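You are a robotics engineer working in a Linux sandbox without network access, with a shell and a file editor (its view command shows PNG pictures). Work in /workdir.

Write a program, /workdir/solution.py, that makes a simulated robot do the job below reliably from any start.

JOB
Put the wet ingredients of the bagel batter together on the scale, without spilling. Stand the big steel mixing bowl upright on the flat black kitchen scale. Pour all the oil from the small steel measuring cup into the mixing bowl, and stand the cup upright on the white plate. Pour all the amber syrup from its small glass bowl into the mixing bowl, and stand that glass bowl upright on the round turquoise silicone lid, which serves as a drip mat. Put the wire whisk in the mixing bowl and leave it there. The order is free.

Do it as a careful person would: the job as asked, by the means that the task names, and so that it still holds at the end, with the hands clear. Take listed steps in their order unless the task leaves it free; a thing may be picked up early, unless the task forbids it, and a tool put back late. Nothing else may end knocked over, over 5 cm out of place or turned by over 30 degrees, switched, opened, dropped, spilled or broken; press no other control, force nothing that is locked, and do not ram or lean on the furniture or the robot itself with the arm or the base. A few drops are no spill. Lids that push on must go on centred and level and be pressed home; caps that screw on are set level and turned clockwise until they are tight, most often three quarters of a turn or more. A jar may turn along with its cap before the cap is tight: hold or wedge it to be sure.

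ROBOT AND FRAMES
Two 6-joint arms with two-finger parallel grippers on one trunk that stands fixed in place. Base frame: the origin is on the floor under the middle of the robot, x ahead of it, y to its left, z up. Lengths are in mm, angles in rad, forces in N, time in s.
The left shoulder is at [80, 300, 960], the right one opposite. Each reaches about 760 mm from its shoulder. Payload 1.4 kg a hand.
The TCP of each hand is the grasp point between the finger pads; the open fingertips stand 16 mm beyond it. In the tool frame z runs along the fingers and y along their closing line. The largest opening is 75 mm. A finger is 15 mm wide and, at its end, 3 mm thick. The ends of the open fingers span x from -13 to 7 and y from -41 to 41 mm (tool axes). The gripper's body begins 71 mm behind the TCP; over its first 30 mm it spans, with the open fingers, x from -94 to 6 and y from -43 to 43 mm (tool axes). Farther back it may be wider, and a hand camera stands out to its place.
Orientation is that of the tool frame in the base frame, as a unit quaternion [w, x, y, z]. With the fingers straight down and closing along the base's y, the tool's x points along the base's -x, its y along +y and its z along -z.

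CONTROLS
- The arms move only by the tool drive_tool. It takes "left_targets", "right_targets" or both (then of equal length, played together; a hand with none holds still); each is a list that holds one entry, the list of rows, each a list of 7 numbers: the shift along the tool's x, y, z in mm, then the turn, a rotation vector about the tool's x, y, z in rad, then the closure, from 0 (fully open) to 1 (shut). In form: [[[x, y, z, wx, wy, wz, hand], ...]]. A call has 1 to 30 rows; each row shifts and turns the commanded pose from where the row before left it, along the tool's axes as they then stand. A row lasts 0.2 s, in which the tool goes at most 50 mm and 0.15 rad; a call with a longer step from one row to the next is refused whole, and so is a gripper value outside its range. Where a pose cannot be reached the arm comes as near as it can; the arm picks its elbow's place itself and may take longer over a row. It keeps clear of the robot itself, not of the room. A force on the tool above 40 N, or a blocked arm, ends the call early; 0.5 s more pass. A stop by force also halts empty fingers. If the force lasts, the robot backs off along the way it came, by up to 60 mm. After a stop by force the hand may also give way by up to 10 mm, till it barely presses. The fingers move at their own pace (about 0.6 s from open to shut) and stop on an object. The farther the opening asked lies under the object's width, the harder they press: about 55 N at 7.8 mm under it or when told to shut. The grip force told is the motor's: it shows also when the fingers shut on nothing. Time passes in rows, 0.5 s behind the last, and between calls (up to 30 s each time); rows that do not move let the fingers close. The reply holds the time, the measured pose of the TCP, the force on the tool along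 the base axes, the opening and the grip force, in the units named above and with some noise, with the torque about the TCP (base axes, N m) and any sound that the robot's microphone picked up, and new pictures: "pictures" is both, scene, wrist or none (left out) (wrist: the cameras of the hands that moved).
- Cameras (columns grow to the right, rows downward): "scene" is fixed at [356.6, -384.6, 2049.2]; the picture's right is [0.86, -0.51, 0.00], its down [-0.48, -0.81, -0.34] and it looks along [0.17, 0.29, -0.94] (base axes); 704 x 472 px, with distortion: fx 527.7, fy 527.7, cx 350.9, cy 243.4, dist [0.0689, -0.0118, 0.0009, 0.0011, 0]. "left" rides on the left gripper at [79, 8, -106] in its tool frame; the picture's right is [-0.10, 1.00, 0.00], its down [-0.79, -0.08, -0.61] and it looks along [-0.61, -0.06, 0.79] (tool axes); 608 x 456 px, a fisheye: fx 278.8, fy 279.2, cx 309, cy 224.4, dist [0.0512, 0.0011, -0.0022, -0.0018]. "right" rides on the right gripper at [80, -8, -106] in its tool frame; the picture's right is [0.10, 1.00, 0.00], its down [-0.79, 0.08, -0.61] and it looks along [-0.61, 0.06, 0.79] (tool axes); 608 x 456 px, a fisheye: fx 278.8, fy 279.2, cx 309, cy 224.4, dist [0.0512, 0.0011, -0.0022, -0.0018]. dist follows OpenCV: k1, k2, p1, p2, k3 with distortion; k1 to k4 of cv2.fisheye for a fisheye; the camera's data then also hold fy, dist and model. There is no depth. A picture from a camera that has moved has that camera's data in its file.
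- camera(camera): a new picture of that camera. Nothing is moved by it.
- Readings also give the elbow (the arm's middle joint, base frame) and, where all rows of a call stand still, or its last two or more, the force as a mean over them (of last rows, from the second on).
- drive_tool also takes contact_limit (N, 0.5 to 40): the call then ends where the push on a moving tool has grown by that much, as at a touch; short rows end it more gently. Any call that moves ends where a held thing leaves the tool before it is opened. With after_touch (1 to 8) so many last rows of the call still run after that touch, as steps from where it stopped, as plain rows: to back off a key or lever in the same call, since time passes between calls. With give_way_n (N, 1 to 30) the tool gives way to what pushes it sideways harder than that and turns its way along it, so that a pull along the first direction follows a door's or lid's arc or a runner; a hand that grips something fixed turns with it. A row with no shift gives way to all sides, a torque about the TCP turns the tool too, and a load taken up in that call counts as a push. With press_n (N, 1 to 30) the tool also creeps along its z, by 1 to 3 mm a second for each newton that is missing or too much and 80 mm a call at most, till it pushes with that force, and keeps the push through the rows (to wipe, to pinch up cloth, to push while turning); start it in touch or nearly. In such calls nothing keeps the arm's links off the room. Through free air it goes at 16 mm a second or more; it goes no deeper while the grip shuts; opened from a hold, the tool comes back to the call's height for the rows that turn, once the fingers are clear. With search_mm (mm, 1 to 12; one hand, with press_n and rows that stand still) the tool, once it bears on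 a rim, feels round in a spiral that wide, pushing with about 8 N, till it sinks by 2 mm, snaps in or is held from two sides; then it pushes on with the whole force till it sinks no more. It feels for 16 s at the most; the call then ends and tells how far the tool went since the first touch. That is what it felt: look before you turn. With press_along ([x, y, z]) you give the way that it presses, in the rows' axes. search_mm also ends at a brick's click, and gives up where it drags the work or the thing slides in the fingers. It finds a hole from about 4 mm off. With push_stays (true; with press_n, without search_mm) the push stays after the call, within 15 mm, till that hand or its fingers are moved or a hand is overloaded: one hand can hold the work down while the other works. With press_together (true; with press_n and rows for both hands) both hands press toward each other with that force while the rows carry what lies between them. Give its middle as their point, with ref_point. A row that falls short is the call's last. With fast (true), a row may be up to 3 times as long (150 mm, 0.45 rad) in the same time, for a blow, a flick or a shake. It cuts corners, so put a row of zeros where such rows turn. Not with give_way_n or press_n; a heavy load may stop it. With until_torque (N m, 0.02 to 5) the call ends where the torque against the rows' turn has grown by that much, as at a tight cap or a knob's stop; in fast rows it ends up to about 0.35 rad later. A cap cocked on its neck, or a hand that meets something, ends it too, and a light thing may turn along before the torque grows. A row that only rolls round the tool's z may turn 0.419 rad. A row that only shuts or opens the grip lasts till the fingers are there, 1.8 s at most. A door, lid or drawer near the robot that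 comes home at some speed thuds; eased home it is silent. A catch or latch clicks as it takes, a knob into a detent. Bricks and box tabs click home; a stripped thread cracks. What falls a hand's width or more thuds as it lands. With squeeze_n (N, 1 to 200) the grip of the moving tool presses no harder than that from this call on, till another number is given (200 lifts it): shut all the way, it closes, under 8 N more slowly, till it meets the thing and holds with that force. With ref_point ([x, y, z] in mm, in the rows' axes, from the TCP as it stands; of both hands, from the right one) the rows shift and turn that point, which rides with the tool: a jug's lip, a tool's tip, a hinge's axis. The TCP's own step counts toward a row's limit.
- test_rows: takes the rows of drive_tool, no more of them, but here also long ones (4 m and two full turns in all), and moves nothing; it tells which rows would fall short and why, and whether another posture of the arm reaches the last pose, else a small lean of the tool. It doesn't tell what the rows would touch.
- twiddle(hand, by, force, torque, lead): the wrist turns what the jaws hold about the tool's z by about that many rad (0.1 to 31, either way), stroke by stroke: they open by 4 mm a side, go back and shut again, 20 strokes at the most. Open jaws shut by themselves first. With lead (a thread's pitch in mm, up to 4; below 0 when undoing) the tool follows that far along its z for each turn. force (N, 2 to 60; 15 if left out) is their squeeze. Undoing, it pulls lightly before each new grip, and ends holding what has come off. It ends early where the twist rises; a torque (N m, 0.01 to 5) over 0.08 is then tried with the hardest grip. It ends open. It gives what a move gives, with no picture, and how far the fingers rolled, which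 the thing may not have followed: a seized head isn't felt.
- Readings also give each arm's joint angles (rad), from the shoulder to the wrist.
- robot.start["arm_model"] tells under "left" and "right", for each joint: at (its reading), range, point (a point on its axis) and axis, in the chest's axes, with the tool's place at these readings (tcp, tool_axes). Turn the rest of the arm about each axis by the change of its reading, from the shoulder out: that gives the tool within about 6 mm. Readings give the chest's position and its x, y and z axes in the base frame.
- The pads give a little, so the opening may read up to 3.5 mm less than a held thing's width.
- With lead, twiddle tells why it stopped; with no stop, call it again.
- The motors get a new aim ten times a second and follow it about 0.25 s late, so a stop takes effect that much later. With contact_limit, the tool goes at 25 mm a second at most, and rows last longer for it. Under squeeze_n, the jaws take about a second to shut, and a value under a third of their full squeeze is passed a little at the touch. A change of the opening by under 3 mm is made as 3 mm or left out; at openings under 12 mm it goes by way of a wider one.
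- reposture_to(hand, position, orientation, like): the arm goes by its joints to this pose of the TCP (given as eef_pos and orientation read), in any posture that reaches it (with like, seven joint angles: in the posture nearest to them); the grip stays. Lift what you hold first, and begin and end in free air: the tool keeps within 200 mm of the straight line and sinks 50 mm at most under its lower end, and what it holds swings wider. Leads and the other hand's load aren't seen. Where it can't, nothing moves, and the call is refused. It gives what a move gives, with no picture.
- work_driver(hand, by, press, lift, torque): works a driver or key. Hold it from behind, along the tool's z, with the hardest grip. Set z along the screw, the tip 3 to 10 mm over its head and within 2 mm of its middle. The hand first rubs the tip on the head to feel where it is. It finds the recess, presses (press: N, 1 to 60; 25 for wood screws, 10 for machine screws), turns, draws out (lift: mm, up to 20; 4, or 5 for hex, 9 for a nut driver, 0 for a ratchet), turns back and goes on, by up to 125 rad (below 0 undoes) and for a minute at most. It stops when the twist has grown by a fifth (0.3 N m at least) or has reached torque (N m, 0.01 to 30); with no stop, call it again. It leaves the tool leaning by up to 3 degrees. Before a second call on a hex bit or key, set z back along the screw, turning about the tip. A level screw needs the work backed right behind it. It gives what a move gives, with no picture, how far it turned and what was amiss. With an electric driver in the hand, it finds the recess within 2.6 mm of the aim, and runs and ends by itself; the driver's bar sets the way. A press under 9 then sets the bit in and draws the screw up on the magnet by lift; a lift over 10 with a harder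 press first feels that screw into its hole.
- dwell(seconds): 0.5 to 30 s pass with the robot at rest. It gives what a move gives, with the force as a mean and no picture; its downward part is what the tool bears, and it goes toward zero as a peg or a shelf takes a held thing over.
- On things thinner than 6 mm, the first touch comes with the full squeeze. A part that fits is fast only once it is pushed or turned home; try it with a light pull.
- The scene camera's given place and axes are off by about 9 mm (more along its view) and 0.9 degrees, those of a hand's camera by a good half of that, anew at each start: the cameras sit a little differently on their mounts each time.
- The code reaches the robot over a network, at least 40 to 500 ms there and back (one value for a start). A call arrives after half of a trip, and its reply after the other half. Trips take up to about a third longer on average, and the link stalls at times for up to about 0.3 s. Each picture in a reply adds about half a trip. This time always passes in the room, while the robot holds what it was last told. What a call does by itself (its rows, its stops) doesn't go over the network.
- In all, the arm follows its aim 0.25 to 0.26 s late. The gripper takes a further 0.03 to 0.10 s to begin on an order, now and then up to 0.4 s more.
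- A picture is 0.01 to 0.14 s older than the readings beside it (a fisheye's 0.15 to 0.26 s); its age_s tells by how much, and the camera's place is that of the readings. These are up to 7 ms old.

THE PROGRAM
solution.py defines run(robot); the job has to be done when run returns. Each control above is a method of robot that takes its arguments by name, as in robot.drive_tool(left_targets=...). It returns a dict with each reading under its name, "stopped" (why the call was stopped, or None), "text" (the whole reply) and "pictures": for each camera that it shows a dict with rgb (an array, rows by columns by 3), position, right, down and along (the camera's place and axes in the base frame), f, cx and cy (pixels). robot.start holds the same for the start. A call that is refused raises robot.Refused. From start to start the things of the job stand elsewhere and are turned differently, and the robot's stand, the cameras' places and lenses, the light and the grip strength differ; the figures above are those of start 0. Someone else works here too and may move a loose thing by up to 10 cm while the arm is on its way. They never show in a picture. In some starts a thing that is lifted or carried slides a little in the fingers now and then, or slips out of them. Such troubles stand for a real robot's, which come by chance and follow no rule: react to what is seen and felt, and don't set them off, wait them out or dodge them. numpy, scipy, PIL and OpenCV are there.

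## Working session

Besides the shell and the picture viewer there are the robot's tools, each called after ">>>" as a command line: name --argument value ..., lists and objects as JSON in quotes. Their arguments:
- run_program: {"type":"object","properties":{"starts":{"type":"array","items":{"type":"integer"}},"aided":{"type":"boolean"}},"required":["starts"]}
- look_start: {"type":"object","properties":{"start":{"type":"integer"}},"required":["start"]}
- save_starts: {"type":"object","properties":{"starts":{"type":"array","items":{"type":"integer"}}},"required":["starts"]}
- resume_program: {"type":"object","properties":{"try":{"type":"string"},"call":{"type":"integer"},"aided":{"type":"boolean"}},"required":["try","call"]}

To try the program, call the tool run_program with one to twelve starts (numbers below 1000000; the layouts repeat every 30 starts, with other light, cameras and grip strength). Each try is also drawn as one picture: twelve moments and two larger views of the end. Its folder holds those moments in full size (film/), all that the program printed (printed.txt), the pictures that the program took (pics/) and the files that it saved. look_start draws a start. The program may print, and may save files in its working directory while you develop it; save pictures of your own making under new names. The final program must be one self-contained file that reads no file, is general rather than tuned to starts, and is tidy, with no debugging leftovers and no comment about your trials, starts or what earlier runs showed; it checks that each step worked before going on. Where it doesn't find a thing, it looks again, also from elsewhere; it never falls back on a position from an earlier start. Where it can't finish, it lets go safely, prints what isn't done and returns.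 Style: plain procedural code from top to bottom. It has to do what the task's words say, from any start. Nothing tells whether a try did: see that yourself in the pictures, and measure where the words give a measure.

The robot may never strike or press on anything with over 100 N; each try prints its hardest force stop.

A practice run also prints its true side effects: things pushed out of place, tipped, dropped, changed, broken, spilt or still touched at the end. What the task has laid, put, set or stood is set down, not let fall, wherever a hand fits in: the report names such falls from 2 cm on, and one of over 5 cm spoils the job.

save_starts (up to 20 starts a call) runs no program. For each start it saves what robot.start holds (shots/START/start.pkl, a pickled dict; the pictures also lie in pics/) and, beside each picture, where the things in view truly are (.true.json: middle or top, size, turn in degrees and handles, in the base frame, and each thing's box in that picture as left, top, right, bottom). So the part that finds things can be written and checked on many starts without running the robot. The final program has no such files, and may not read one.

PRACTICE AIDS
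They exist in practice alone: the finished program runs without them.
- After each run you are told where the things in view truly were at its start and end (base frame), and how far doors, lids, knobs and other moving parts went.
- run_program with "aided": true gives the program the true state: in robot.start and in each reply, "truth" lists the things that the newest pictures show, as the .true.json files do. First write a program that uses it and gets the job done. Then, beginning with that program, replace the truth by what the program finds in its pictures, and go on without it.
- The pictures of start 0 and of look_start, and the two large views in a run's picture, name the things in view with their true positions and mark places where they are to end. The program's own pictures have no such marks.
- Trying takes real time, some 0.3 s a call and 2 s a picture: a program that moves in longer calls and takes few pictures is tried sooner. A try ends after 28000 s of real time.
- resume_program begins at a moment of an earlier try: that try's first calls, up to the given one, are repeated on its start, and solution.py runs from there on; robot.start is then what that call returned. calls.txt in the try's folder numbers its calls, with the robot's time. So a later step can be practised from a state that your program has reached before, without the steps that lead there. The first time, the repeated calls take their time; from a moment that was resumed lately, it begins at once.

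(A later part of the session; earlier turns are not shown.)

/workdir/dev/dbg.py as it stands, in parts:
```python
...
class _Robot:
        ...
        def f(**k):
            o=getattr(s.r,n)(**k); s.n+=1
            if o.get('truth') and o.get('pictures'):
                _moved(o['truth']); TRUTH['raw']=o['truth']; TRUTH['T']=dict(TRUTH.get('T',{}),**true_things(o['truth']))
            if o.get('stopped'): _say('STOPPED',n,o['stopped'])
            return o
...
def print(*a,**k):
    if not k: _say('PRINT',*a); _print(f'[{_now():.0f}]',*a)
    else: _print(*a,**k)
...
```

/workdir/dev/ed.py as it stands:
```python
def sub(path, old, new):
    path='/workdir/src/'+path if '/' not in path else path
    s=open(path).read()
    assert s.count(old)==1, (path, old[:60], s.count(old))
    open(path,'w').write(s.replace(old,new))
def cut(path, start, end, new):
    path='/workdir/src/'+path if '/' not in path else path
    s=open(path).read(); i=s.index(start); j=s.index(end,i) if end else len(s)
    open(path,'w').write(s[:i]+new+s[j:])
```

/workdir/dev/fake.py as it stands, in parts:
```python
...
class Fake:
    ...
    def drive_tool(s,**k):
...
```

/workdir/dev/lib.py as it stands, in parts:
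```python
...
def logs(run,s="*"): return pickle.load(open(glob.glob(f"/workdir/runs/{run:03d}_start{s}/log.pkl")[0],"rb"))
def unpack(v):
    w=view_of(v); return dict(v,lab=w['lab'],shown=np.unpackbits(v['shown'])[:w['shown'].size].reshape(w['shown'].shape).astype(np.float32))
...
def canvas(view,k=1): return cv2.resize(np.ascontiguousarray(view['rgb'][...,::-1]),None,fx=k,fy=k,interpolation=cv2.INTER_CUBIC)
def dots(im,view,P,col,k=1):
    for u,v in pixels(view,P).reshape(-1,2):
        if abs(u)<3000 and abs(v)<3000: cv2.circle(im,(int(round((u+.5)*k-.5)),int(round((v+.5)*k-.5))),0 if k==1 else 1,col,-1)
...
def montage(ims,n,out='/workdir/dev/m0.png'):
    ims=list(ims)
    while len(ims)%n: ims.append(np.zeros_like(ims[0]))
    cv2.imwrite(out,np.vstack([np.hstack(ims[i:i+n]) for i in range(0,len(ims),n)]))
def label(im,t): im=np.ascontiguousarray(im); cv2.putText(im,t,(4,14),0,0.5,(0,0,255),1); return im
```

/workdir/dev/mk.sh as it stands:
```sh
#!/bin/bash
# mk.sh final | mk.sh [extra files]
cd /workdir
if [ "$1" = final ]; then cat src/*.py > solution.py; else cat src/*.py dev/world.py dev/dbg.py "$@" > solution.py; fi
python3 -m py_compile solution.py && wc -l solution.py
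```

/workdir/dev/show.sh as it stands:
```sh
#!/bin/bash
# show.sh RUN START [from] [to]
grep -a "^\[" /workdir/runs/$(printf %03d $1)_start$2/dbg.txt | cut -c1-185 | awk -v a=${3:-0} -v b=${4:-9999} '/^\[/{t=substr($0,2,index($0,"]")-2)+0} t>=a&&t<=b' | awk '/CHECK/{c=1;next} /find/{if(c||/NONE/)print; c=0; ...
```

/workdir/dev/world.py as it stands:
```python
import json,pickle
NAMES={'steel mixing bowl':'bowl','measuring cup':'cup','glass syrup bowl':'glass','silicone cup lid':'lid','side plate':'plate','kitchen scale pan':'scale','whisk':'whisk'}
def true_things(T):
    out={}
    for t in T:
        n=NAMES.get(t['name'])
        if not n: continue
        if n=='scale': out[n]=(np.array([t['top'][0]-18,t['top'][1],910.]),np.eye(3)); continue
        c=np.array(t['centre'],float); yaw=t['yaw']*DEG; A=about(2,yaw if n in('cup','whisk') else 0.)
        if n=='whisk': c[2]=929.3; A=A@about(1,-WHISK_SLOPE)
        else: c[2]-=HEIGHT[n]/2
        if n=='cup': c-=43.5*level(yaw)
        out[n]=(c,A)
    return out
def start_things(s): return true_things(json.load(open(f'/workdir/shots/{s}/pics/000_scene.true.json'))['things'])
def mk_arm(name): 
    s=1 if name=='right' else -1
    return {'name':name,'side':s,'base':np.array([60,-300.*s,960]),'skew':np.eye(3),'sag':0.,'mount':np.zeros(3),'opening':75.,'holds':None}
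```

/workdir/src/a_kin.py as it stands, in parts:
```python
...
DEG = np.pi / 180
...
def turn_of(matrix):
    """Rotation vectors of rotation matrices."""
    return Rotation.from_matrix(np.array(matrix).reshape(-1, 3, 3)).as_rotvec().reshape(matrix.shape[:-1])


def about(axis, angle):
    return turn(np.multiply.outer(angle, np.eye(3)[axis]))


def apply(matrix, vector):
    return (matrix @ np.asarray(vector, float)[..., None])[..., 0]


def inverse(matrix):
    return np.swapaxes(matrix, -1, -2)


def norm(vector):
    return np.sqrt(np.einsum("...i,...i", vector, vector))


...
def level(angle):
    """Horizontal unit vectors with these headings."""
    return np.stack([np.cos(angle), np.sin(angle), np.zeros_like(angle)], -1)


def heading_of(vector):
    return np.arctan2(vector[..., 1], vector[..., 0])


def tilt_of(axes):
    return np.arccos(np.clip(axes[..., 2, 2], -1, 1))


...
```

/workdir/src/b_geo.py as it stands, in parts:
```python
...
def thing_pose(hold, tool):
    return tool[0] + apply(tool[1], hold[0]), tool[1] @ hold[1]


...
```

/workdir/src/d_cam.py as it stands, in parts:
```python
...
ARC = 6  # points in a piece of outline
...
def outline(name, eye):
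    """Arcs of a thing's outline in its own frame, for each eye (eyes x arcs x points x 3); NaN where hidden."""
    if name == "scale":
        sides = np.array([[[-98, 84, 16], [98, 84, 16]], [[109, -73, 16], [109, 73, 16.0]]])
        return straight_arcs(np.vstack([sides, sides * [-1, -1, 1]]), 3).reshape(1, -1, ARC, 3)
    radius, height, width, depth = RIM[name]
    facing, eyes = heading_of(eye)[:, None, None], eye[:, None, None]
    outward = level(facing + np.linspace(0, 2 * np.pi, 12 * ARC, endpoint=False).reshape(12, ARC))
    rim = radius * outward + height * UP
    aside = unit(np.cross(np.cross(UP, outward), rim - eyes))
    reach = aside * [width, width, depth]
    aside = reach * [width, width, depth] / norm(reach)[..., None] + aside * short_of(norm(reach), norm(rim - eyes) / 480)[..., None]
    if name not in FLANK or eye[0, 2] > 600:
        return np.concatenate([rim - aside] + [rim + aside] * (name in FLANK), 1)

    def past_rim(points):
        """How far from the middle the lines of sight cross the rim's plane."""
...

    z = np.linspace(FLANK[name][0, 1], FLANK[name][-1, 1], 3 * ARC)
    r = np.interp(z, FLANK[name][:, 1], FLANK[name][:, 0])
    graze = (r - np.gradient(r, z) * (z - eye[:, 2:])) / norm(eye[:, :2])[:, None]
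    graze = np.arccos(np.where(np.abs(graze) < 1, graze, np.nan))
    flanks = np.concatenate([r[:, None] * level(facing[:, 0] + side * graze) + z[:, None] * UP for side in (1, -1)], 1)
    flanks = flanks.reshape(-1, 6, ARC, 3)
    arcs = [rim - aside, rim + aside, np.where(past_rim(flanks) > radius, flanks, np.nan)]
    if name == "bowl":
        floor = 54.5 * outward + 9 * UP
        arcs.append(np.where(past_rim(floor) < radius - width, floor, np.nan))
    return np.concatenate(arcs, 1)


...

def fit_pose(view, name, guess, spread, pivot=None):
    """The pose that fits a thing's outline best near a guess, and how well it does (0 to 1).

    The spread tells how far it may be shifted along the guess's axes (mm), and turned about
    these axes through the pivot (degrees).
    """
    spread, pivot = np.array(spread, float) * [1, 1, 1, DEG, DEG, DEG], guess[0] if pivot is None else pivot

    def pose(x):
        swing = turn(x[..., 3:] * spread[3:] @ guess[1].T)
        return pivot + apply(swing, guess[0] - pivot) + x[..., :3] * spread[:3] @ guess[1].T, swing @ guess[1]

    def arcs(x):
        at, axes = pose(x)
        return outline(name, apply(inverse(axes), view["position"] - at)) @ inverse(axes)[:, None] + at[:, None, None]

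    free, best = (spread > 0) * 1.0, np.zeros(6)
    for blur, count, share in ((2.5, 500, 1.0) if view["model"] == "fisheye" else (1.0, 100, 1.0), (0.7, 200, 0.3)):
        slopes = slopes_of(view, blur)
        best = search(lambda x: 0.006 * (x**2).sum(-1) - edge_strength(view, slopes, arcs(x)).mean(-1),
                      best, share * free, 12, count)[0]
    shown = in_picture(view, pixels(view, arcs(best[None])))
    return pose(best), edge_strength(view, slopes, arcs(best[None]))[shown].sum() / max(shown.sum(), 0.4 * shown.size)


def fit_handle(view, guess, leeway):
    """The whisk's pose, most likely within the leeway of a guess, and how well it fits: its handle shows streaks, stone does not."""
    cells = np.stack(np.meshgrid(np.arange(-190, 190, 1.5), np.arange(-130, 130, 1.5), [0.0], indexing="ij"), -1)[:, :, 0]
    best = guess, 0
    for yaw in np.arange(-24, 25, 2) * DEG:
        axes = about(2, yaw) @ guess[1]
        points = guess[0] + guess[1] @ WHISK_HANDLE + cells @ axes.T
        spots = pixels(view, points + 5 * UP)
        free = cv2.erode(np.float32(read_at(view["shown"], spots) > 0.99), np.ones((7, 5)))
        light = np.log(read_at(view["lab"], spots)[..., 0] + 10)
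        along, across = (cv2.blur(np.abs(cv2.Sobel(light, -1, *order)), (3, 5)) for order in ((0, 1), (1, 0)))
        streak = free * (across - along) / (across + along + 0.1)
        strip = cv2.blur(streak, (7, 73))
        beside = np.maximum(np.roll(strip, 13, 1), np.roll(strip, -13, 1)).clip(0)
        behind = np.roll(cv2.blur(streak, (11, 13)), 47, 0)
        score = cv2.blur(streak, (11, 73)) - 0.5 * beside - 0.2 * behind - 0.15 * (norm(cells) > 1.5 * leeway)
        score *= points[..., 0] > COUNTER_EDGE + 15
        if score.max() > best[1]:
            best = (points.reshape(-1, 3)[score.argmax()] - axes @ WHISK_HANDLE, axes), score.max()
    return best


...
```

View /workdir/dev/m0.png

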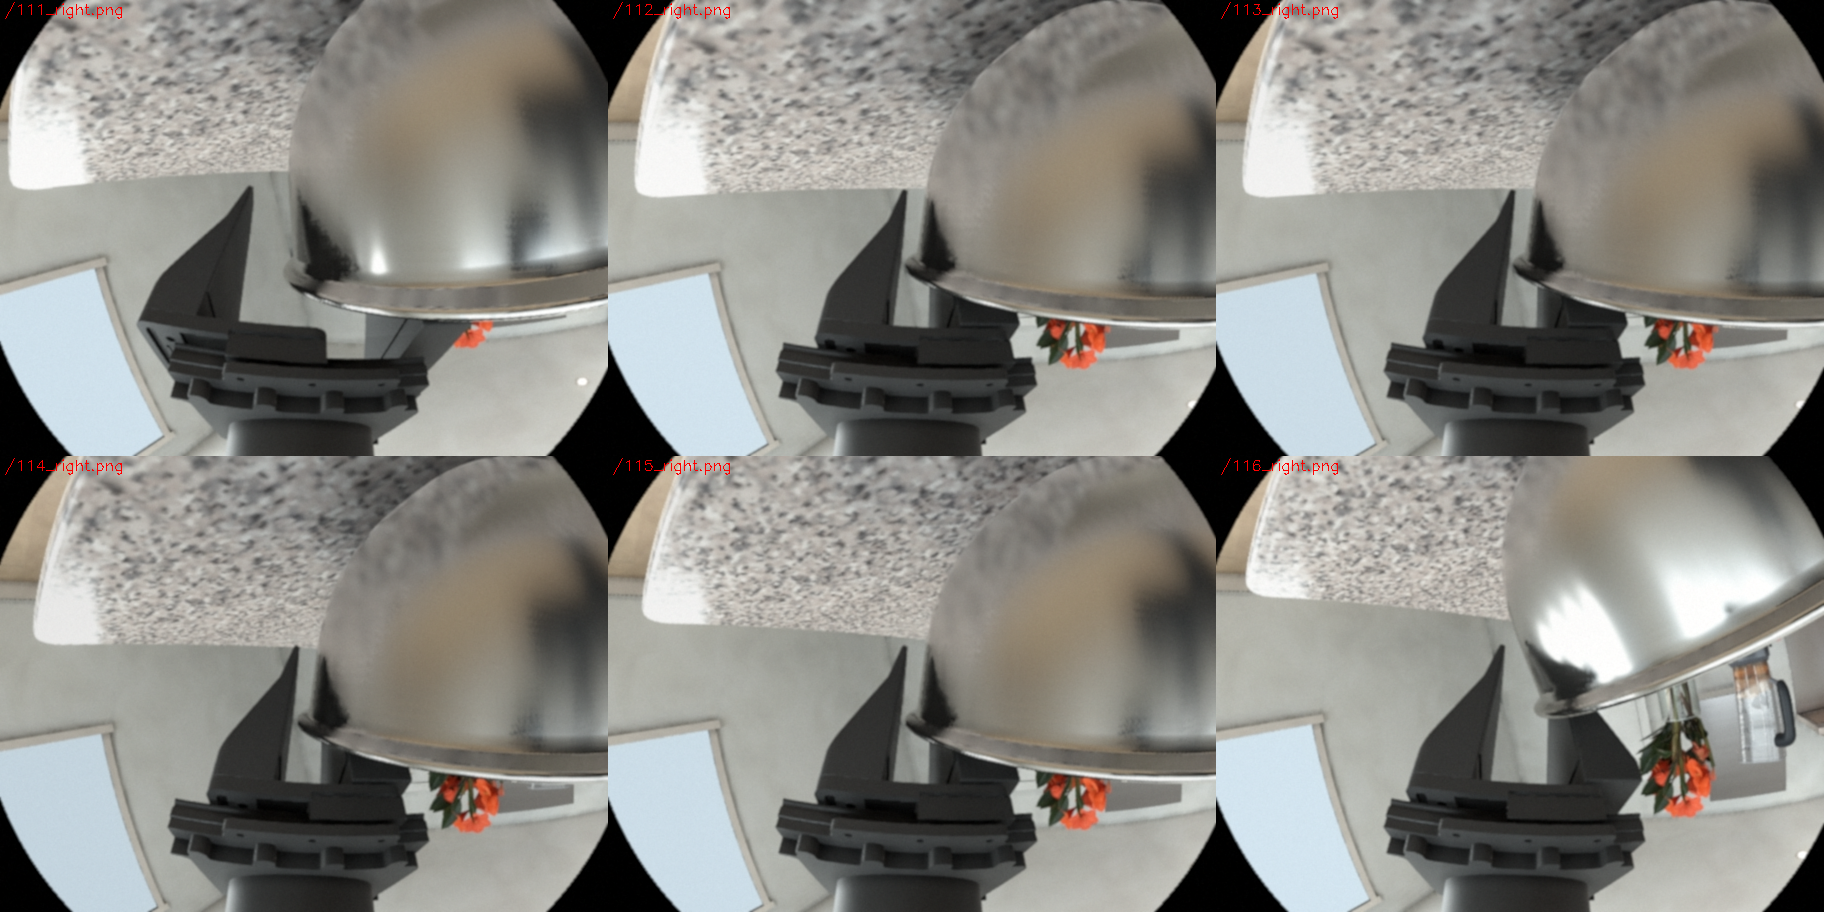

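```bash
cd /workdir && grep -a -l "left the tool\|slipped" runs/*/dbg.txt; dev/show.sh 23 26 170 700 | grep -v "settle\|find" | cut -c1-170;  dev/show.sh 23 10 105 900 | grep -v "settle\|find" | cut -c1-170
```

```text
runs/015_start10/dbg.txt
runs/023_start26/dbg.txt
[203.9] PUT right call 72
[215.0]   sight lid 0.58 shift [-5. -5.  0.] skew [1.5 1.3 2.6] sag -0.7 err [-4. -2.  0.]
[216.5]   hold glass 0.45 width 4.1 change [ 1. -3.  6.] [ 3. -1. -4.] eb [-1.  1. 15.] after [ 2. -2. 10.] tilt 11->6 {'yaw': 0.0, 'tilt': 10, : [986.0, 1055.0]}
[223.4]   sight lid 0.51 shift [ 8. -4.  0.] skew [1.6 0.3 2.1] sag 1.8 err [ 4. -6.  0.]
[224.9]   hold glass 0.33 width 4.1 change [0. 0. 0.] [0. 0. 0.] eb [ 2. -7.  8.] after [ 2. -7.  8.] tilt 5->5 {'yaw': -16.0, 'tilt': 10, : [950.0, 1016.0]}
[243.7]   lower 4 calls, left 16.8 lag 39.6
[243.7] LET_GO right call 95
[243.7]   width 4.1
[254.1]   ** TRUE MOVE glass [ 24.  -7. -28.] to [ 736. -506.  930.] {'yaw': -18.0, 'tilt': 0, : [930.0, 981.0]}
[254.1] TAKE bowl call 100
[254.1] GRIP bowl 6.3 right -1 [-29.  32.  -0.  -0.]
[277.5]   sight bowl 0.56 shift [-8.  4.  0.] skew [ 0.1  0.5 -0.5] sag 4.4 err [ 1. -3.  0.]
[295.6]   lower 4 calls, left -0.0 lag 4.1
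[297.8] STOPPED drive_tool stopped in row 10 (right hand): the held thing left the tool; the commanded pose is now the measured one
[301.1]   ANCHOR aim [ 29.  21.  67.  29.  85. -31.] read [ 28.  20.  69.  28.  84. -31.] time: 301.1
[302.1] PRINT Setback: the right arm did not get through
[302.1] LET_GO right call 115
[302.1]   width 0.0
[312.7]   ** TRUE MOVE bowl [-23.  -1.   0.] to [ 622. -113.  928.] {'yaw': -179.0, 'tilt': 0, : [928.0, 1053.0]}
[312.7] TAKE bowl call 120
[312.7] GRIP bowl 6.0 right -1 [-34.  33.   0.  -0.]
[335.1]   sight bowl 0.57 shift [-1.  0.  0.] skew [ 0.2  0.6 -0.5] sag 4.8 err [-0. -2.  0.]
[357.7]   lower 4 calls, left 0.1 lag 4.9
[360.0] STOPPED drive_tool stopped in row 11 (right hand): the held thing left the tool; the commanded pose is now the measured one
[363.1]   ANCHOR aim [ 37.  39.  36.  45. 115. -13.] read [ 38.  40.  38.  44. 116. -12.] time: 363.1
[364.2] PRINT Setback: the right arm did not get through
[364.2] LET_GO right call 138
[364.2]   width 0.0
[375.4]   ** TRUE MOVE bowl [-17.  -2.   0.] to [ 605. -115.  928.] {'yaw': -171.0, 'tilt': 0, : [928.0, 1053.0]}
[375.4] TAKE bowl call 143
[375.4] GRIP bowl 5.8 right -1 [-60.  33.  -0.  -0.]
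[398.7]   sight bowl 0.56 shift [-4.  6.  0.] skew [ 0.1 -0.8  0.7] sag 1.0 err [-4.  3.  0.]
[419.1]   lower 4 calls, left 0.0 lag 2.5
[424.6] PUT right call 159
[424.6]   hold bowl 0.69 width 7.2 change [-2.  3.  0.] [ 0. -0. -0.] eb [-7.  0.  3.] after [-10.   2.   3.] tilt 6->6 {'yaw': -172.0, 'tilt': 6, : [948.0, 1103.0]}
[431.3]   hold bowl 0.68 width 7.4 change [-1.  1.  1.] [-0.  0. -0.] eb [2. 2. 3.] after [1. 3. 3.] tilt 4->4 {'yaw': -170.0, 'tilt': 3, : [957.0, 1098.0]}
[438.1]   lower 2 calls, left 33.5 lag -11.5
[438.1] LET_GO right call 167
[438.1]   width 7.2
[449.6]   ** TRUE MOVE bowl [ 23.   1. -38.] to [ 641. -160.  928.] {'yaw': -170.0, 'tilt': 0, : [928.0, 1053.0]}
[449.6] TAKE cup call 172
[449.6] GRIP cup 11.2 left -1 [-79.  34.   2.   3.]
[471.9]   sight cup 0.47 shift [-2. -4.  0.] skew [-1.4  2.   0.6] sag 8.1 err [-3. -5.  0.]
[480.3]   sight cup 0.45 shift [-4.  1.  0.] skew [-1.2  1.8  0.4] sag 9.7 err [-6. -4.  0.]
[490.7]   lower 4 calls, left -8.5 lag -1.4
[495.7] POUR left call 188
[496.8]   hold cup 0.51 width 6.0 change [ 1. -2.  5.] [ 0. -4. -0.] eb [ 3. -2.  2.] after [ 7. -4. -1.] tilt 3->2 {'yaw': -24.0, 'tilt': 3, : [949.0, 1006.0]}
[545.7] PUT left call 200
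[557.0]   sight plate 0.62 shift [ 7. -1.  0.] skew [-0.7  1.5 -0. ] sag 10.2 err [ 0. -3.  0.]
[558.6]   hold cup 0.59 width 5.8 change [-1. -1. -1.] [-0. -1.  1.] eb [ 1. -8. -0.] after [ 0. -9.  2.] tilt 10->9 {'yaw': -47.0, 'tilt': 9, : [992.0, 1070.0]}
[568.1]   sight plate 0.48 shift [-3. -2.  0.] skew [-1.3  0.5  0.9] sag 6.7 err [-2. -5.  0.]
[569.8]   hold cup 0.47 width 5.8 change [0. 2. 0.] [-0. -0.  0.] eb [ 8. -4. -3.] after [ 7. -3. -3.] tilt 4->4 {'yaw': 9.0, 'tilt': 3, : [955.0, 1017.0]}
[579.2]   lower 4 calls, left 8.7 lag 4.7
[579.2] LET_GO left call 217
[579.2]   width 5.8
[589.0]   ** TRUE MOVE cup [  4.  -9. -44.] to [500. 185. 916.] {'yaw': 9.0, 'tilt': 0, : [916.0, 968.0]}
[589.0] TAKE whisk call 222
[589.0] GRIP whisk 15.5 right -1 [-0. -0. 13.  9.]
[607.8]   handle 0.67 shift [ -1. -11.] err [ 1. -3.]
[613.8]   handle 0.63 shift [-2.  2.] err [-1. -2.]
[623.0]   lower 3 calls, left 20.3 lag 22.4
[624.0]   handle 0.49 shift [-1.  0.] err [-2. -1.]
[629.8] PUT right call 236
[659.8]   lower 4 calls, left 8.6 lag 8.6
[659.8] LET_GO right call 246
[659.8]   width 19.9
[672.6]   ** TRUE MOVE whisk [11.  4.  0.] to [ 593. -129.  929.] {'yaw': -37.0, 'tilt': 57, : [906.0, 1144.0]}
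[672.6]     leaning 0.6
[672.6] PRINT All four steps are done.
[117.0]   ANCHOR aim [ 12.  18.  96.  18. 107.  38.] read [ 12.  14.  94.  11. 108.  40.] time: 117.0
[118.1] PRINT Setback: the right arm did not get through
[118.1] PUT right call 59
[118.1]   hold bowl 0.66 width 5.5 change [ 2.  2. -1.] [-0. -0.  0.] eb [11.  2. 16.] after [10.  5. 16.] tilt 4->4 {'yaw': -84.0, 'tilt': 1, : [926.0, 1055.0]}
[131.9]   hold bowl 0.58 width 4.3 change [-3. -3.  2.] [ 0. -0. -0.] eb [16. 15. 37.] after [18. 10. 37.] tilt 5->5 {'yaw': -86.0, 'tilt': 11, : [905.0, 1091.0]}
[140.0]   ANCHOR aim [ 12.  19.  95.  18. 109.  39.] read [ 12.  15.  93.  10. 109.  41.] time: 140.0
[141.1] PRINT Setback: the right arm did not get through
[178.3]   lower 3 calls, left 31.7 lag 41.5
[178.3] LET_GO right call 96
[178.3]   width 6.5
[187.4]   ** TRUE MOVE bowl [-113. -291.  -26.] to [ 506. -421.  910.] {'yaw': -79.0, 'tilt': 0, : [910.0, 1035.0]}
[187.4] TAKE bowl call 101
[187.4] GRIP bowl 4.7 right -1 [-106.   33.   -0.    0.]
[209.8]   sight bowl 0.54 shift [-0. -2.  0.] skew [0.7 1.4 0. ] sag -0.1 err [0. 0. 0.]
[228.5]   lower 4 calls, left -1.1 lag -0.3
[233.9] PUT right call 115
[233.9]   hold bowl 0.60 width 6.0 change [ 5. -6. -3.] [ 0. -0. -0.] eb [-2.  6. -5.] after [-5. -2. -5.] tilt 4->4 {'yaw': -80.0, 'tilt': 2, : [955.0, 1089.0]}
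[242.9]   hold bowl 0.60 width 6.0 change [-3.  2.  3.] [0. 0. 0.] eb [-0. -1. -6.] after [ 3.  4. -6.] tilt 3->3 {'yaw': -81.0, 'tilt': 4, : [950.0, 1100.0]}
[254.6]   lower 3 calls, left 24.1 lag 3.0
[254.6] LET_GO right call 127
[254.6]   width 6.0
[266.4]   ** TRUE MOVE bowl [  6.  -4. -35.] to [ 635. -118.  928.] {'yaw': -79.0, 'tilt': 0, : [928.0, 1053.0]}
[266.4] TAKE glass call 132
[266.4] GRIP glass 35.6 right 1 [59. 30. 29. 11.]
[284.7]   sight glass 0.64 shift [-3.  5.  0.] skew [ 0.5 -1.2 -0.9] sag 3.9 err [-1.  1.  0.]
[298.6]   sight glass 0.40 shift [ 5. -1.  0.] skew [ 0.6 -1.2 -1.2] sag 4.3 err [4. 0. 0.]
[319.1]   lower 3 calls, left -3.1 lag -4.3
[326.2] POUR right call 156
[327.3]   hold glass 0.47 width 5.4 change [-3.  4.  3.] [-2. -9.  2.] eb [2. 1. 0.] after [7. 3. 2.] tilt 2->7 {'yaw': 1.0, 'tilt': 3, : [958.0, 1015.0]}
[389.6] PUT right call 168
[399.1]   sight lid 0.56 shift [-3. -0.  0.] skew [ 0.8  0.3 -0.9] sag -3.0 err [0. 2. 0.]
[400.8]   hold glass 0.53 width 5.0 change [ 0. -1.  5.] [ 1. -0. -1.] eb [-2.  6.  9.] after [2. 5. 5.] tilt 10->9 {'yaw': 8.0, 'tilt': 9, : [995.0, 1061.0]}
[408.2]   sight lid 0.52 shift [-1. -4.  0.] skew [ 0.9  0.9 -1. ] sag -2.5 err [-1. -3.  0.]
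[409.6]   hold glass 0.49 width 5.0 change [-1.  2.  0.] [-0.  1.  0.] eb [ 6. -2.  4.] after [ 8. -0.  5.] tilt 3->2 {'yaw': -10.0, 'tilt': 5, : [959.0, 1018.0]}
[423.7]   lower 2 calls, left 16.3 lag 16.1
[423.7] LET_GO right call 187
[423.7]   width 4.8
[434.7]   ** TRUE MOVE glass [  2.  -5. -33.] to [ 710. -437.  930.] {'yaw': 3.0, 'tilt': 0, : [930.0, 980.0]}
[434.7] TAKE bowl call 192
[434.7] GRIP bowl 6.1 right -1 [-61.  32.  -0.   0.]
[457.2]   sight bowl 0.54 shift [-1. -1.  0.] skew [ 0.4  1.1 -0.5] sag -2.7 err [ 0. -2.  0.]
[475.6]   lower 4 calls, left -0.8 lag 5.2
[481.1] PUT right call 206
[481.1]   hold bowl 0.67 width 6.5 change [ 2. -3. -0.] [-0. -0. -0.] eb [-8.  1.  1.] after [-6. -1.  1.] tilt 6->6 {'yaw': -81.0, 'tilt': 5, : [952.0, 1102.0]}
[487.9]   hold bowl 0.69 width 6.5 change [-1.  2. -1.] [ 0.  0. -0.] eb [ 6. -1.  1.] after [ 4. -0.  1.] tilt 4->4 {'yaw': -80.0, 'tilt': 5, : [958.0, 1109.0]}
[494.8]   lower 2 calls, left 29.4 lag -18.3
[494.8] LET_GO right call 214
[494.8]   width 6.5
[505.9]   ** TRUE MOVE bowl [ 24.   3. -43.] to [ 646. -159.  928.] {'yaw': -79.0, 'tilt': 0, : [928.0, 1053.0]}
[505.9] TAKE cup call 219
[505.9] GRIP cup 11.2 left -1 [-95.  34.   4.   4.]
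[528.5]   sight cup 0.47 shift [0. 6. 0.] skew [-0.9 -3.1  2.1] sag 2.6 err [5. 0. 0.]
[537.5]   sight cup 0.46 shift [-4.  2.  0.] skew [-0.9 -2.4  1.8] sag -1.4 err [1. 2. 0.]
[552.4]   lower 5 calls, left 0.3 lag 6.6
[557.8] POUR left call 239
[558.8]   hold cup 0.50 width 5.0 change [ 0. -1.  2.] [ 0. -3. -0.] eb [5. 4. 3.] after [6. 3. 2.] tilt 2->1 {'yaw': -11.0, 'tilt': 2, : [958.0, 1016.0]}
[605.1] PUT left call 250
[621.1]   sight plate 0.58 shift [ 2. -3.  0.] skew [ 0.1 -2.2  1.1] sag -1.0 err [-0.  4.  0.]
[622.7]   hold cup 0.50 width 4.2 change [6. 3. 6.] [-2.  2.  3.] eb [ 4. -8. 11.] after [ 2. -9.  2.] tilt 24->23 {'yaw': 38.0, 'tilt': 18, : [994.0, 1089.0]}
[633.5]   sight plate 0.47 shift [ 3. -3.  0.] skew [-0.7 -1.2  2.2] sag -1.2 err [3. 1. 0.]
[635.2]   hold cup 0.50 width 4.0 change [-1. -1.  2.] [ 0.  0. -0.] eb [  6.   1. -16.] after [  8.   1. -16.] tilt 4->4 {'yaw': -7.0, 'tilt': 13, : [948.0, 1037.0]
[644.0]   lower 4 calls, left 8.5 lag 7.1
[644.0] LET_GO left call 267
[644.0]   width 4.0
[653.5]   ** TRUE MOVE cup [ 12.  -4. -51.] to [465. 203. 916.] {'yaw': -8.0, 'tilt': 0, : [916.0, 968.0]}
[653.5] TAKE whisk call 272
[653.5] GRIP whisk 15.6 right -1 [ 0. -0. 41.  4.]
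[673.2]   handle 0.66 shift [-2. -3.] err [ 2. -0.]
[679.4]   handle 0.62 shift [-3. -1.] err [-0. -2.]
[687.5]   lower 3 calls, left 21.1 lag 21.4
[688.6]   handle 0.54 shift [2. 1.] err [ 2. -0.]
[694.8] PUT right call 285
[726.8]   lower 5 calls, left 1.5 lag 6.0
[726.8] LET_GO right call 296
[726.8]   width 19.8
[739.1]   ** TRUE MOVE whisk [14.  4.  0.] to [ 601. -130.  929.] {'yaw': -30.0, 'tilt': 57, : [909.0, 1142.0]}
[739.1]     leaning 0.56
[739.1] PRINT All four steps are done.
```

```bash
cd /workdir && cat > dev/e8.py <<'EOF'

def run(robot):
    def rep(r):
        t=[t for t in r.get('truth',[]) if 'mixing' in t['name']]
        print(r['right_grip_width'],r['right_gripper_force'],r['right_eef_pos'],r['right_wrist_force'],t and (t[0]['tilt'],t[0]['foot_top_z']))
    r=robot.drive_tool(right_targets=[[[0,0,0,0,0,0,1.]]*5],pictures='scene'); rep(r)
    w,x,y,zz=r['right_orientation']; R=Rotation.from_quat([x,y,zz,w]).as_matrix()
    for k in range(10):
        r=robot.drive_tool(right_targets=[[list(R.T@[0,0,6.])+[0,0,0,1.]]*2],pictures='scene'); rep(r)
EOF
dev/mk.sh dev/e8.py
```

```text
1438 solution.py
```

>>> resume_program --try "026_start10" --call 86 --aided true

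```text
start 10: the program ran to its end; ended at 225 s after 11 calls; force stops 0; side effects: mixing bowl is still touched; picture: runs/028_start10/film.png
truly, at the start (base frame, mm): steel mixing bowl middle [510.0, -420.0, 972.0], turned -90.0 degrees; kitchen scale pan top [628.0, -160.0, 928.0], turned -90.0 degrees; measuring cup middle [732.0, 60.0, 936.0], turned 0.0 degrees; side plate middle [458.0, 202.0, 920.0], turned -83.0 degrees; glass syrup bowl middle [808.0, -283.0, 935.0], turned -8.0 degrees; silicone cup lid middle [713.0, -436.0, 920.0], turned 94.0 degrees; whisk middle [440.0, -150.0, 937.0], turned 90.0 degrees; baking unit top drawer middle [609.0, 150.0, 723.0], slid to 0.0 (shut 0.0, open 380.0); bowl cupboard drawer middle [609.0, -475.0, 734.0], slid to 0.0 (shut 0.0, open 380.0)
truly, at the end (base frame, mm): steel mixing bowl middle [551.0, -438.0, 1083.0], turned -93.0 degrees; kitchen scale pan top [628.0, -160.0, 928.0], turned -90.0 degrees; measuring cup middle [732.0, 60.0, 936.0], turned 0.0 degrees; side plate middle [458.0, 202.0, 920.0], turned -83.0 degrees; glass syrup bowl middle [808.0, -283.0, 935.0], turned -8.0 degrees; silicone cup lid middle [713.0, -436.0, 920.0], turned 94.0 degrees; whisk middle [440.0, -150.0, 937.0], turned 90.0 degrees; kitchen scale tare button middle [524.0, -215.0, 929.0], slid to -0.0 (shut 0.0, open 2.0); egg middle [870.0, -492.0, 936.0], turned 167.0 degrees; kitchen scale middle [610.0, -160.0, 919.0], turned -90.0 degrees; egg bowl middle [885.0, -490.0, 935.0], turned -90.0 degrees
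truly, parts that move: baking unit top drawer slides from 0 (shut) to 380 (open) mm: 0 at the start, 0 to 0 on the way, 0 at the end; bowl cupboard drawer slides from 0 (shut) to 380 (open) mm: 0 at the start, 0 to 0 on the way, 0 at the end; kitchen scale tare button slides from 0 (shut) to 2 (open) mm: -0 at the start, -0 to -0 on the way, -0 at the end
[0] 13.9 51.3 [487.7, -540.9, 999.8] [0.1, -0.8, 0.6] (10, [888.0, 1070.0])
[0] 13.9 50.3 [484.6, -539.5, 1001.0] [-4.5, 2.9, -5.5] (10, [890.0, 1069.0])
[0] 13.9 51.1 [482.4, -538.8, 1007.6] [-2.8, 3.2, -5.4] (10, [898.0, 1073.0])
[0] 13.9 50.5 [482.9, -539.8, 1019.4] [-3.7, 3.8, -6.2] (10, [909.0, 1084.0])
[0] 13.9 51.0 [482.5, -539.6, 1028.4] [-2.3, 1.9, -5.4] (10, [918.0, 1092.0])
[0] 13.9 51.2 [482.2, -539.6, 1040.1] [-1.4, 2.4, -6.3] (10, [930.0, 1103.0])
[0] 13.9 50.7 [481.5, -540.1, 1052.2] [-2.5, 1.9, -6.6] (9, [942.0, 1115.0])
[0] 13.9 51.5 [480.5, -540.1, 1065.5] [-6.8, 5.0, -8.5] (9, [956.0, 1129.0])
[0] 13.9 50.9 [480.4, -540.6, 1082.0] [0.3, -0.2, -3.6] (9, [972.0, 1145.0])
[0] 13.9 51.2 [480.0, -540.0, 1094.6] [-4.0, 3.2, -6.3] (9, [984.0, 1158.0])
[0] 13.9 51.3 [479.5, -540.2, 1106.7] [-4.6, 4.7, -9.0] (9, [997.0, 1170.0])
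```

```bash
cd /workdir && python3 - <<'EOF'
exec(open('dev/ed.py').read())
sub('d_cam.py',"""    outward = level(facing + np.linspace(0, 2 * np.pi, 12 * ARC, endpoint=False).reshape(12, ARC))
""","""    beside = name == "bowl" and eye[0, 2] < 1.3 * height
    outward = level(facing + (0.7 if beside else np.pi) * np.linspace(-1, 1, 12 * ARC, endpoint=False).reshape(12, ARC))
""")
sub('d_cam.py',"""    if name == "bowl":
        floor""","""    if name == "bowl" and not beside:
        floor""")
EOF
cat > dev/t47.py <<'EOF'
exec(open('/workdir/dev/lib.py').read())
ims=[]
def draw(im,v,p,col):
    arcs=outline('bowl',apply(inverse(p[1]),v['position']-p[0])[None])[0]@p[1].T+p[0]
    dots(im,v,arcs[~np.isnan(arcs).any(-1)],col)
spread=eval(sys.argv[1])
for s in map(int,sys.argv[2:]):
    for e in logs(26,s):
        if e['kind']!='held': continue
        v=unpack(e['view']); im=canvas(v); p=thing_pose(e['arm']['hold'],e['tool'])
        t=time.time(); f,c=fit_pose(v,'bowl',p,spread,e['tool'][0]); t=time.time()-t
        draw(im,v,p,(0,255,0)); draw(im,v,f,(0,0,255))
        T=[x for x in e['raw'] if 'mixing' in x['name']][0]
        mid=lambda p:p[0]+p[1][:,2]*62.5
        print(s,e['depth'],e['w'],f'{c:.2f} {t:.1f}s err before',mid(p)-T['centre'],'after',mid(f)-T['centre'],f"tilt {tilt_of(p[1])/DEG:.0f} -> {tilt_of(f[1])/DEG:.0f} true {T['tilt']}", 'eye',apply(inverse(f[1]),v['position']-f[0]).round())
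        ims.append(label(im,f"{s} d{e['depth']} w{e['w']} {c:.2f}"))
montage(ims[:9],3)
EOF
python3 dev/t47.py "(5,5,8,9,9,0)" 10 26 9 20
```

```text
10 28 13.7 0.39 0.7s err before [-15.6   9.6 -34.3] after [-6.  -2.9 -2.6] tilt 5 -> 10 true 12 eye [-168.   47.  104.]
10 24 6.0 0.34 0.6s err before [-1.2 -0.3  5.1] after [ 0.2  0.3 -1.2] tilt 4 -> 4 true 5 eye [-149.   83.  112.]
10 32 5.0 0.37 0.6s err before [ 1.2 14.2 53.6] after [10.8  4.9 36.1] tilt 1 -> 11 true 16 eye [-178.  -26.  140.]
26 28 7.9 0.26 0.6s err before [-5.7 -1.2  8.5] after [-1.4  0.2 -0.7] tilt 3 -> 6 true 6 eye [-121.  121.  110.]
26 24 7.2 0.40 0.6s err before [-3.5 -0.3 12.2] after [ 0.2 -7.1  8.3] tilt 2 -> 5 true 6 eye [-63. 167. 113.]
26 32 13.9 0.44 0.6s err before [-14.1 -11.6 -30.9] after [-8.7  1.8 -6.1] tilt 3 -> 10 true 13 eye [-166.  -58.  108.]
9 28 13.1 0.35 0.6s err before [-11.1   8.7 -19.9] after [3.2 3.2 3.4] tilt 4 -> 8 true 9 eye [-174.   19.  109.]
9 24 6.1 0.39 0.6s err before [4.5 3.4 1.7] after [  3.    2.9 -16.3] tilt 3 -> 11 true 3 eye [-174.   31.  101.]
9 32 13.3 0.32 0.6s err before [-12.3   9.4 -18.3] after [-8.3  8.6 -9.5] tilt 4 -> 3 true 7 eye [-166.   21.  108.]
20 28 7.8 0.32 0.6s err before [ 4.  -3.8 12.1] after [ 2.2 -6.   1.6] tilt 5 -> 8 true 9 eye [-78. 156. 105.]
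20 24 6.1 0.21 0.6s err before [-4.9 -1.6  7.8] after [ 0.1  1.  -0.4] tilt 2 -> 7 true 5 eye [-129.   92.  100.]
20 32 13.0 0.39 0.6s err before [ -7.7  15.3 -23.4] after [ -9.9   4.1 -11.6] tilt 5 -> 5 true 8 eye [-102.  147.  107.]
```

View /workdir/dev/m0.png

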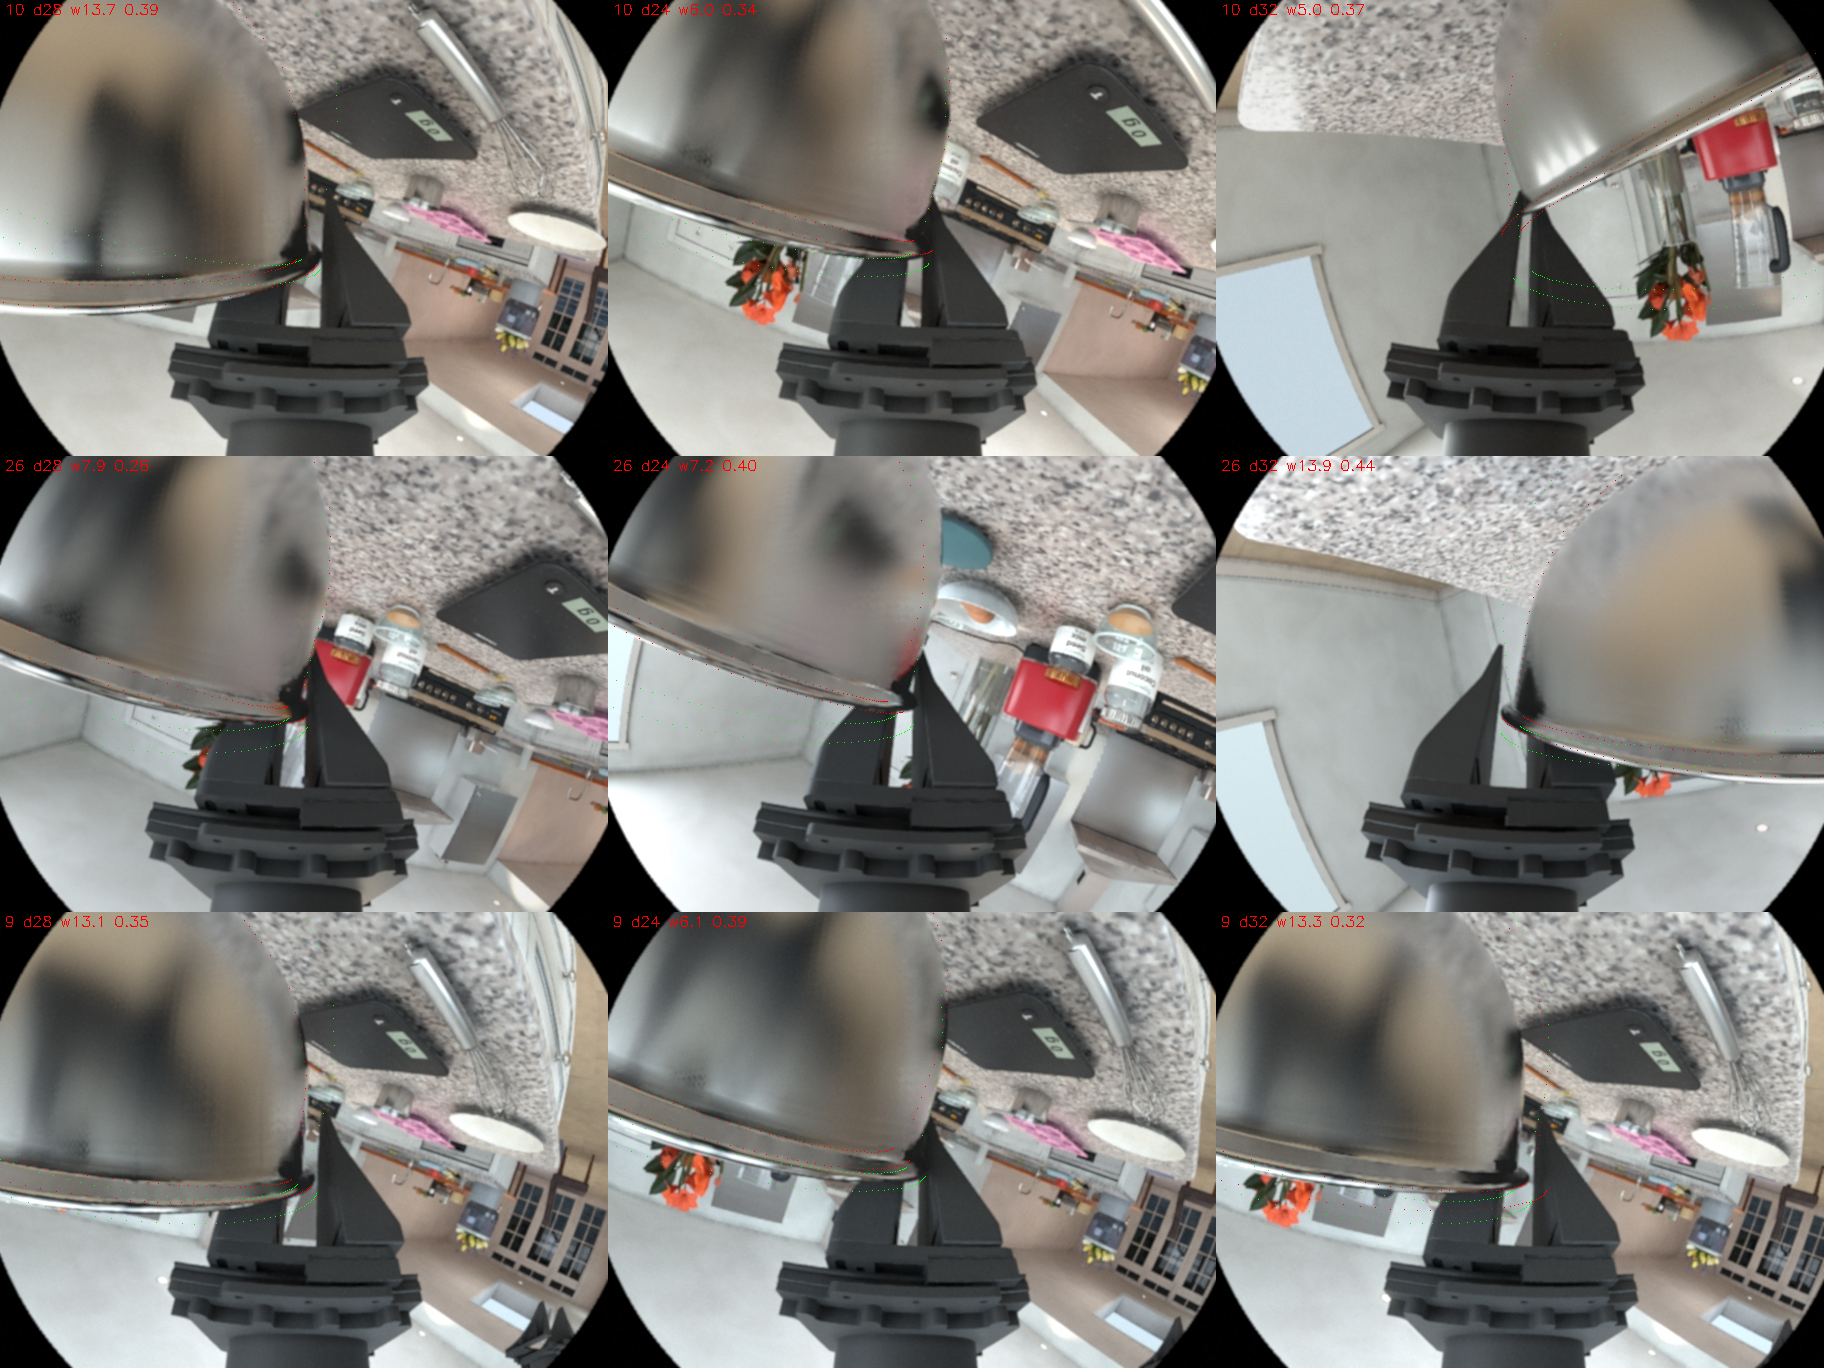

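```bash
cd /workdir && cat > dev/t48.py <<'EOF'
exec(open('/workdir/dev/lib.py').read())
src=open('/workdir/src/d_cam.py').read(); src=src[src.index('def fit_pose'):src.index('def fit_handle')]
src=src.replace('((2.5, 500, 1.0) if view["model"] == "fisheye" else (1.0, 100, 1.0), (0.7, 200, 0.3))','STAGES')
exec(src)
STAGES=eval(sys.argv[2])
spread=eval(sys.argv[1]); E=[]
for s in (10,26,9,20):
    for e in logs(26,s):
        if e['kind']!='held': continue
        v=unpack(e['view']); p=thing_pose(e['arm']['hold'],e['tool'])
        # axes turned so that x points from the pinch to the middle
        h=heading_of(p[1].T@(p[0]-e['tool'][0])); p=(p[0],p[1]@about(2,h))
        t=time.time(); f,c=fit_pose(v,'bowl',p,spread,e['tool'][0]); t=time.time()-t
        T=[x for x in e['raw'] if 'mixing' in x['name']][0]
        mid=lambda p:p[0]+p[1][:,2]*62.5
        E.append(norm(mid(f)-T['centre']))
        print(s,e['depth'],e['w'],f'{c:.2f} {t:.1f}s',(mid(f)-T['centre']).round(),f"tilt {tilt_of(f[1])/DEG:.0f} true {T['tilt']}",'rot',(turn_of(p[1].T@f[1])/DEG).round(),'shift',((e['tool'][0]-p[0])@p[1]-(e['tool'][0]-f[0])@f[1]).round())
print(np.round(E),np.mean(E))
EOF
python3 dev/t48.py "(3,6,10,5,10,0)" "((6,1500,1.0),(2.5,1000,0.5),(1.2,400,0.2))" > dev/o1.txt & python3 dev/t48.py "(3,6,10,5,10,0)" "((2.5,3000,1.0),(0.7,400,0.3))" > dev/o2.txt; wait; cat dev/o1.txt dev/o2.txt
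```

```text
10 28 13.7 0.43 2.6s [-5. -2. -3.] tilt 10 true 12 rot [  2. -14.   0.] shift [6. 2. 2.]
10 24 6.0 0.37 2.7s [ 2.  2. -2.] tilt 4 true 5 rot [-0.  1.  0.] shift [-1.  4. -6.]
10 32 5.0 0.52 2.7s [1. 4. 3.] tilt 13 true 16 rot [-1. 12.  0.] shift [  9.  -5. -26.]
26 28 7.9 0.27 2.6s [-2.  0. -1.] tilt 6 true 6 rot [2. 3. 0.] shift [ 1.  2. -3.]
26 24 7.2 0.38 2.6s [ 3. -5.  5.] tilt 4 true 6 rot [3. 2. 0.] shift [ 3.  6. -4.]
26 32 13.9 0.47 2.6s [-8.  1. -5.] tilt 11 true 13 rot [ -3. -13.   0.] shift [ 6.  1. -3.]
9 28 13.1 0.35 3.0s [ -8.   3. -18.] tilt 6 true 9 rot [-3. -6.  0.] shift [  1.   3. -10.]
9 24 6.1 0.37 2.7s [ 5.  4. -6.] tilt 4 true 3 rot [-1.  1.  0.] shift [ 1.  1. -5.]
9 32 13.3 0.32 2.6s [-8.  8. -9.] tilt 3 true 7 rot [ 2. -6.  0.] shift [-2.  1. -3.]
20 28 7.8 0.40 2.6s [  0. -10.   0.] tilt 9 true 9 rot [ 1.  4. -0.] shift [ 2. -7. -4.]
20 24 6.1 0.22 2.6s [-0.  1. -1.] tilt 7 true 5 rot [3. 4. 0.] shift [ 2.  2. -0.]
20 32 13.0 0.33 2.5s [ -7.   8. -19.] tilt 5 true 8 rot [-0. -6. -0.] shift [ 2.  2. -8.]
[ 7.  3.  5.  2.  8. 10. 20.  8. 15. 10.  2. 22.] 9.200666248088808
10 28 13.7 0.40 3.1s [-6. -3. -3.] tilt 10 true 12 rot [  1. -14.   0.] shift [6. 2. 1.]
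10 24 6.0 0.34 3.1s [ 0.  0. -1.] tilt 4 true 5 rot [ 1.  0. -0.] shift [ 0.  1. -5.]
10 32 5.0 0.55 3.2s [-5.  8.  2.] tilt 14 true 16 rot [-0. 13. -0.] shift [ 10.   2. -26.]
26 28 7.9 0.26 3.1s [-1.  2. -4.] tilt 7 true 6 rot [ 1.  4. -0.] shift [ 1.  3. -4.]
26 24 7.2 0.38 3.0s [ 3. -6.  6.] tilt 4 true 6 rot [ 3.  1. -0.] shift [ 3.  5. -3.]
26 32 13.9 0.44 3.2s [-8.  2. -5.] tilt 11 true 13 rot [ -2. -13.  -0.] shift [ 6.  2. -3.]
9 28 13.1 0.32 3.2s [ -5.   6. -13.] tilt 6 true 9 rot [-1. -8.  0.] shift [-1.  5. -9.]
9 24 6.1 0.35 3.2s [ 5.  5. -6.] tilt 5 true 3 rot [-1.  2. -0.] shift [ 1.  2. -4.]
9 32 13.3 0.33 3.1s [-4.  8. -1.] tilt 6 true 7 rot [ 4. -9.  0.] shift [-1.  3. -2.]
20 28 7.8 0.39 3.1s [ -0. -10.   1.] tilt 9 true 9 rot [1. 4. 0.] shift [ 1. -7. -4.]
20 24 6.1 0.20 3.0s [-0.  2. -2.] tilt 7 true 5 rot [ 2.  5. -0.] shift [ 2.  3. -1.]
20 32 13.0 0.33 3.0s [ -6.   8. -18.] tilt 6 true 8 rot [-0. -7. -0.] shift [ 1.  3. -9.]
[ 8.  1. 10.  4.  9. 10. 15.  9.  9. 10.  3. 21.] 9.035266691437968
```

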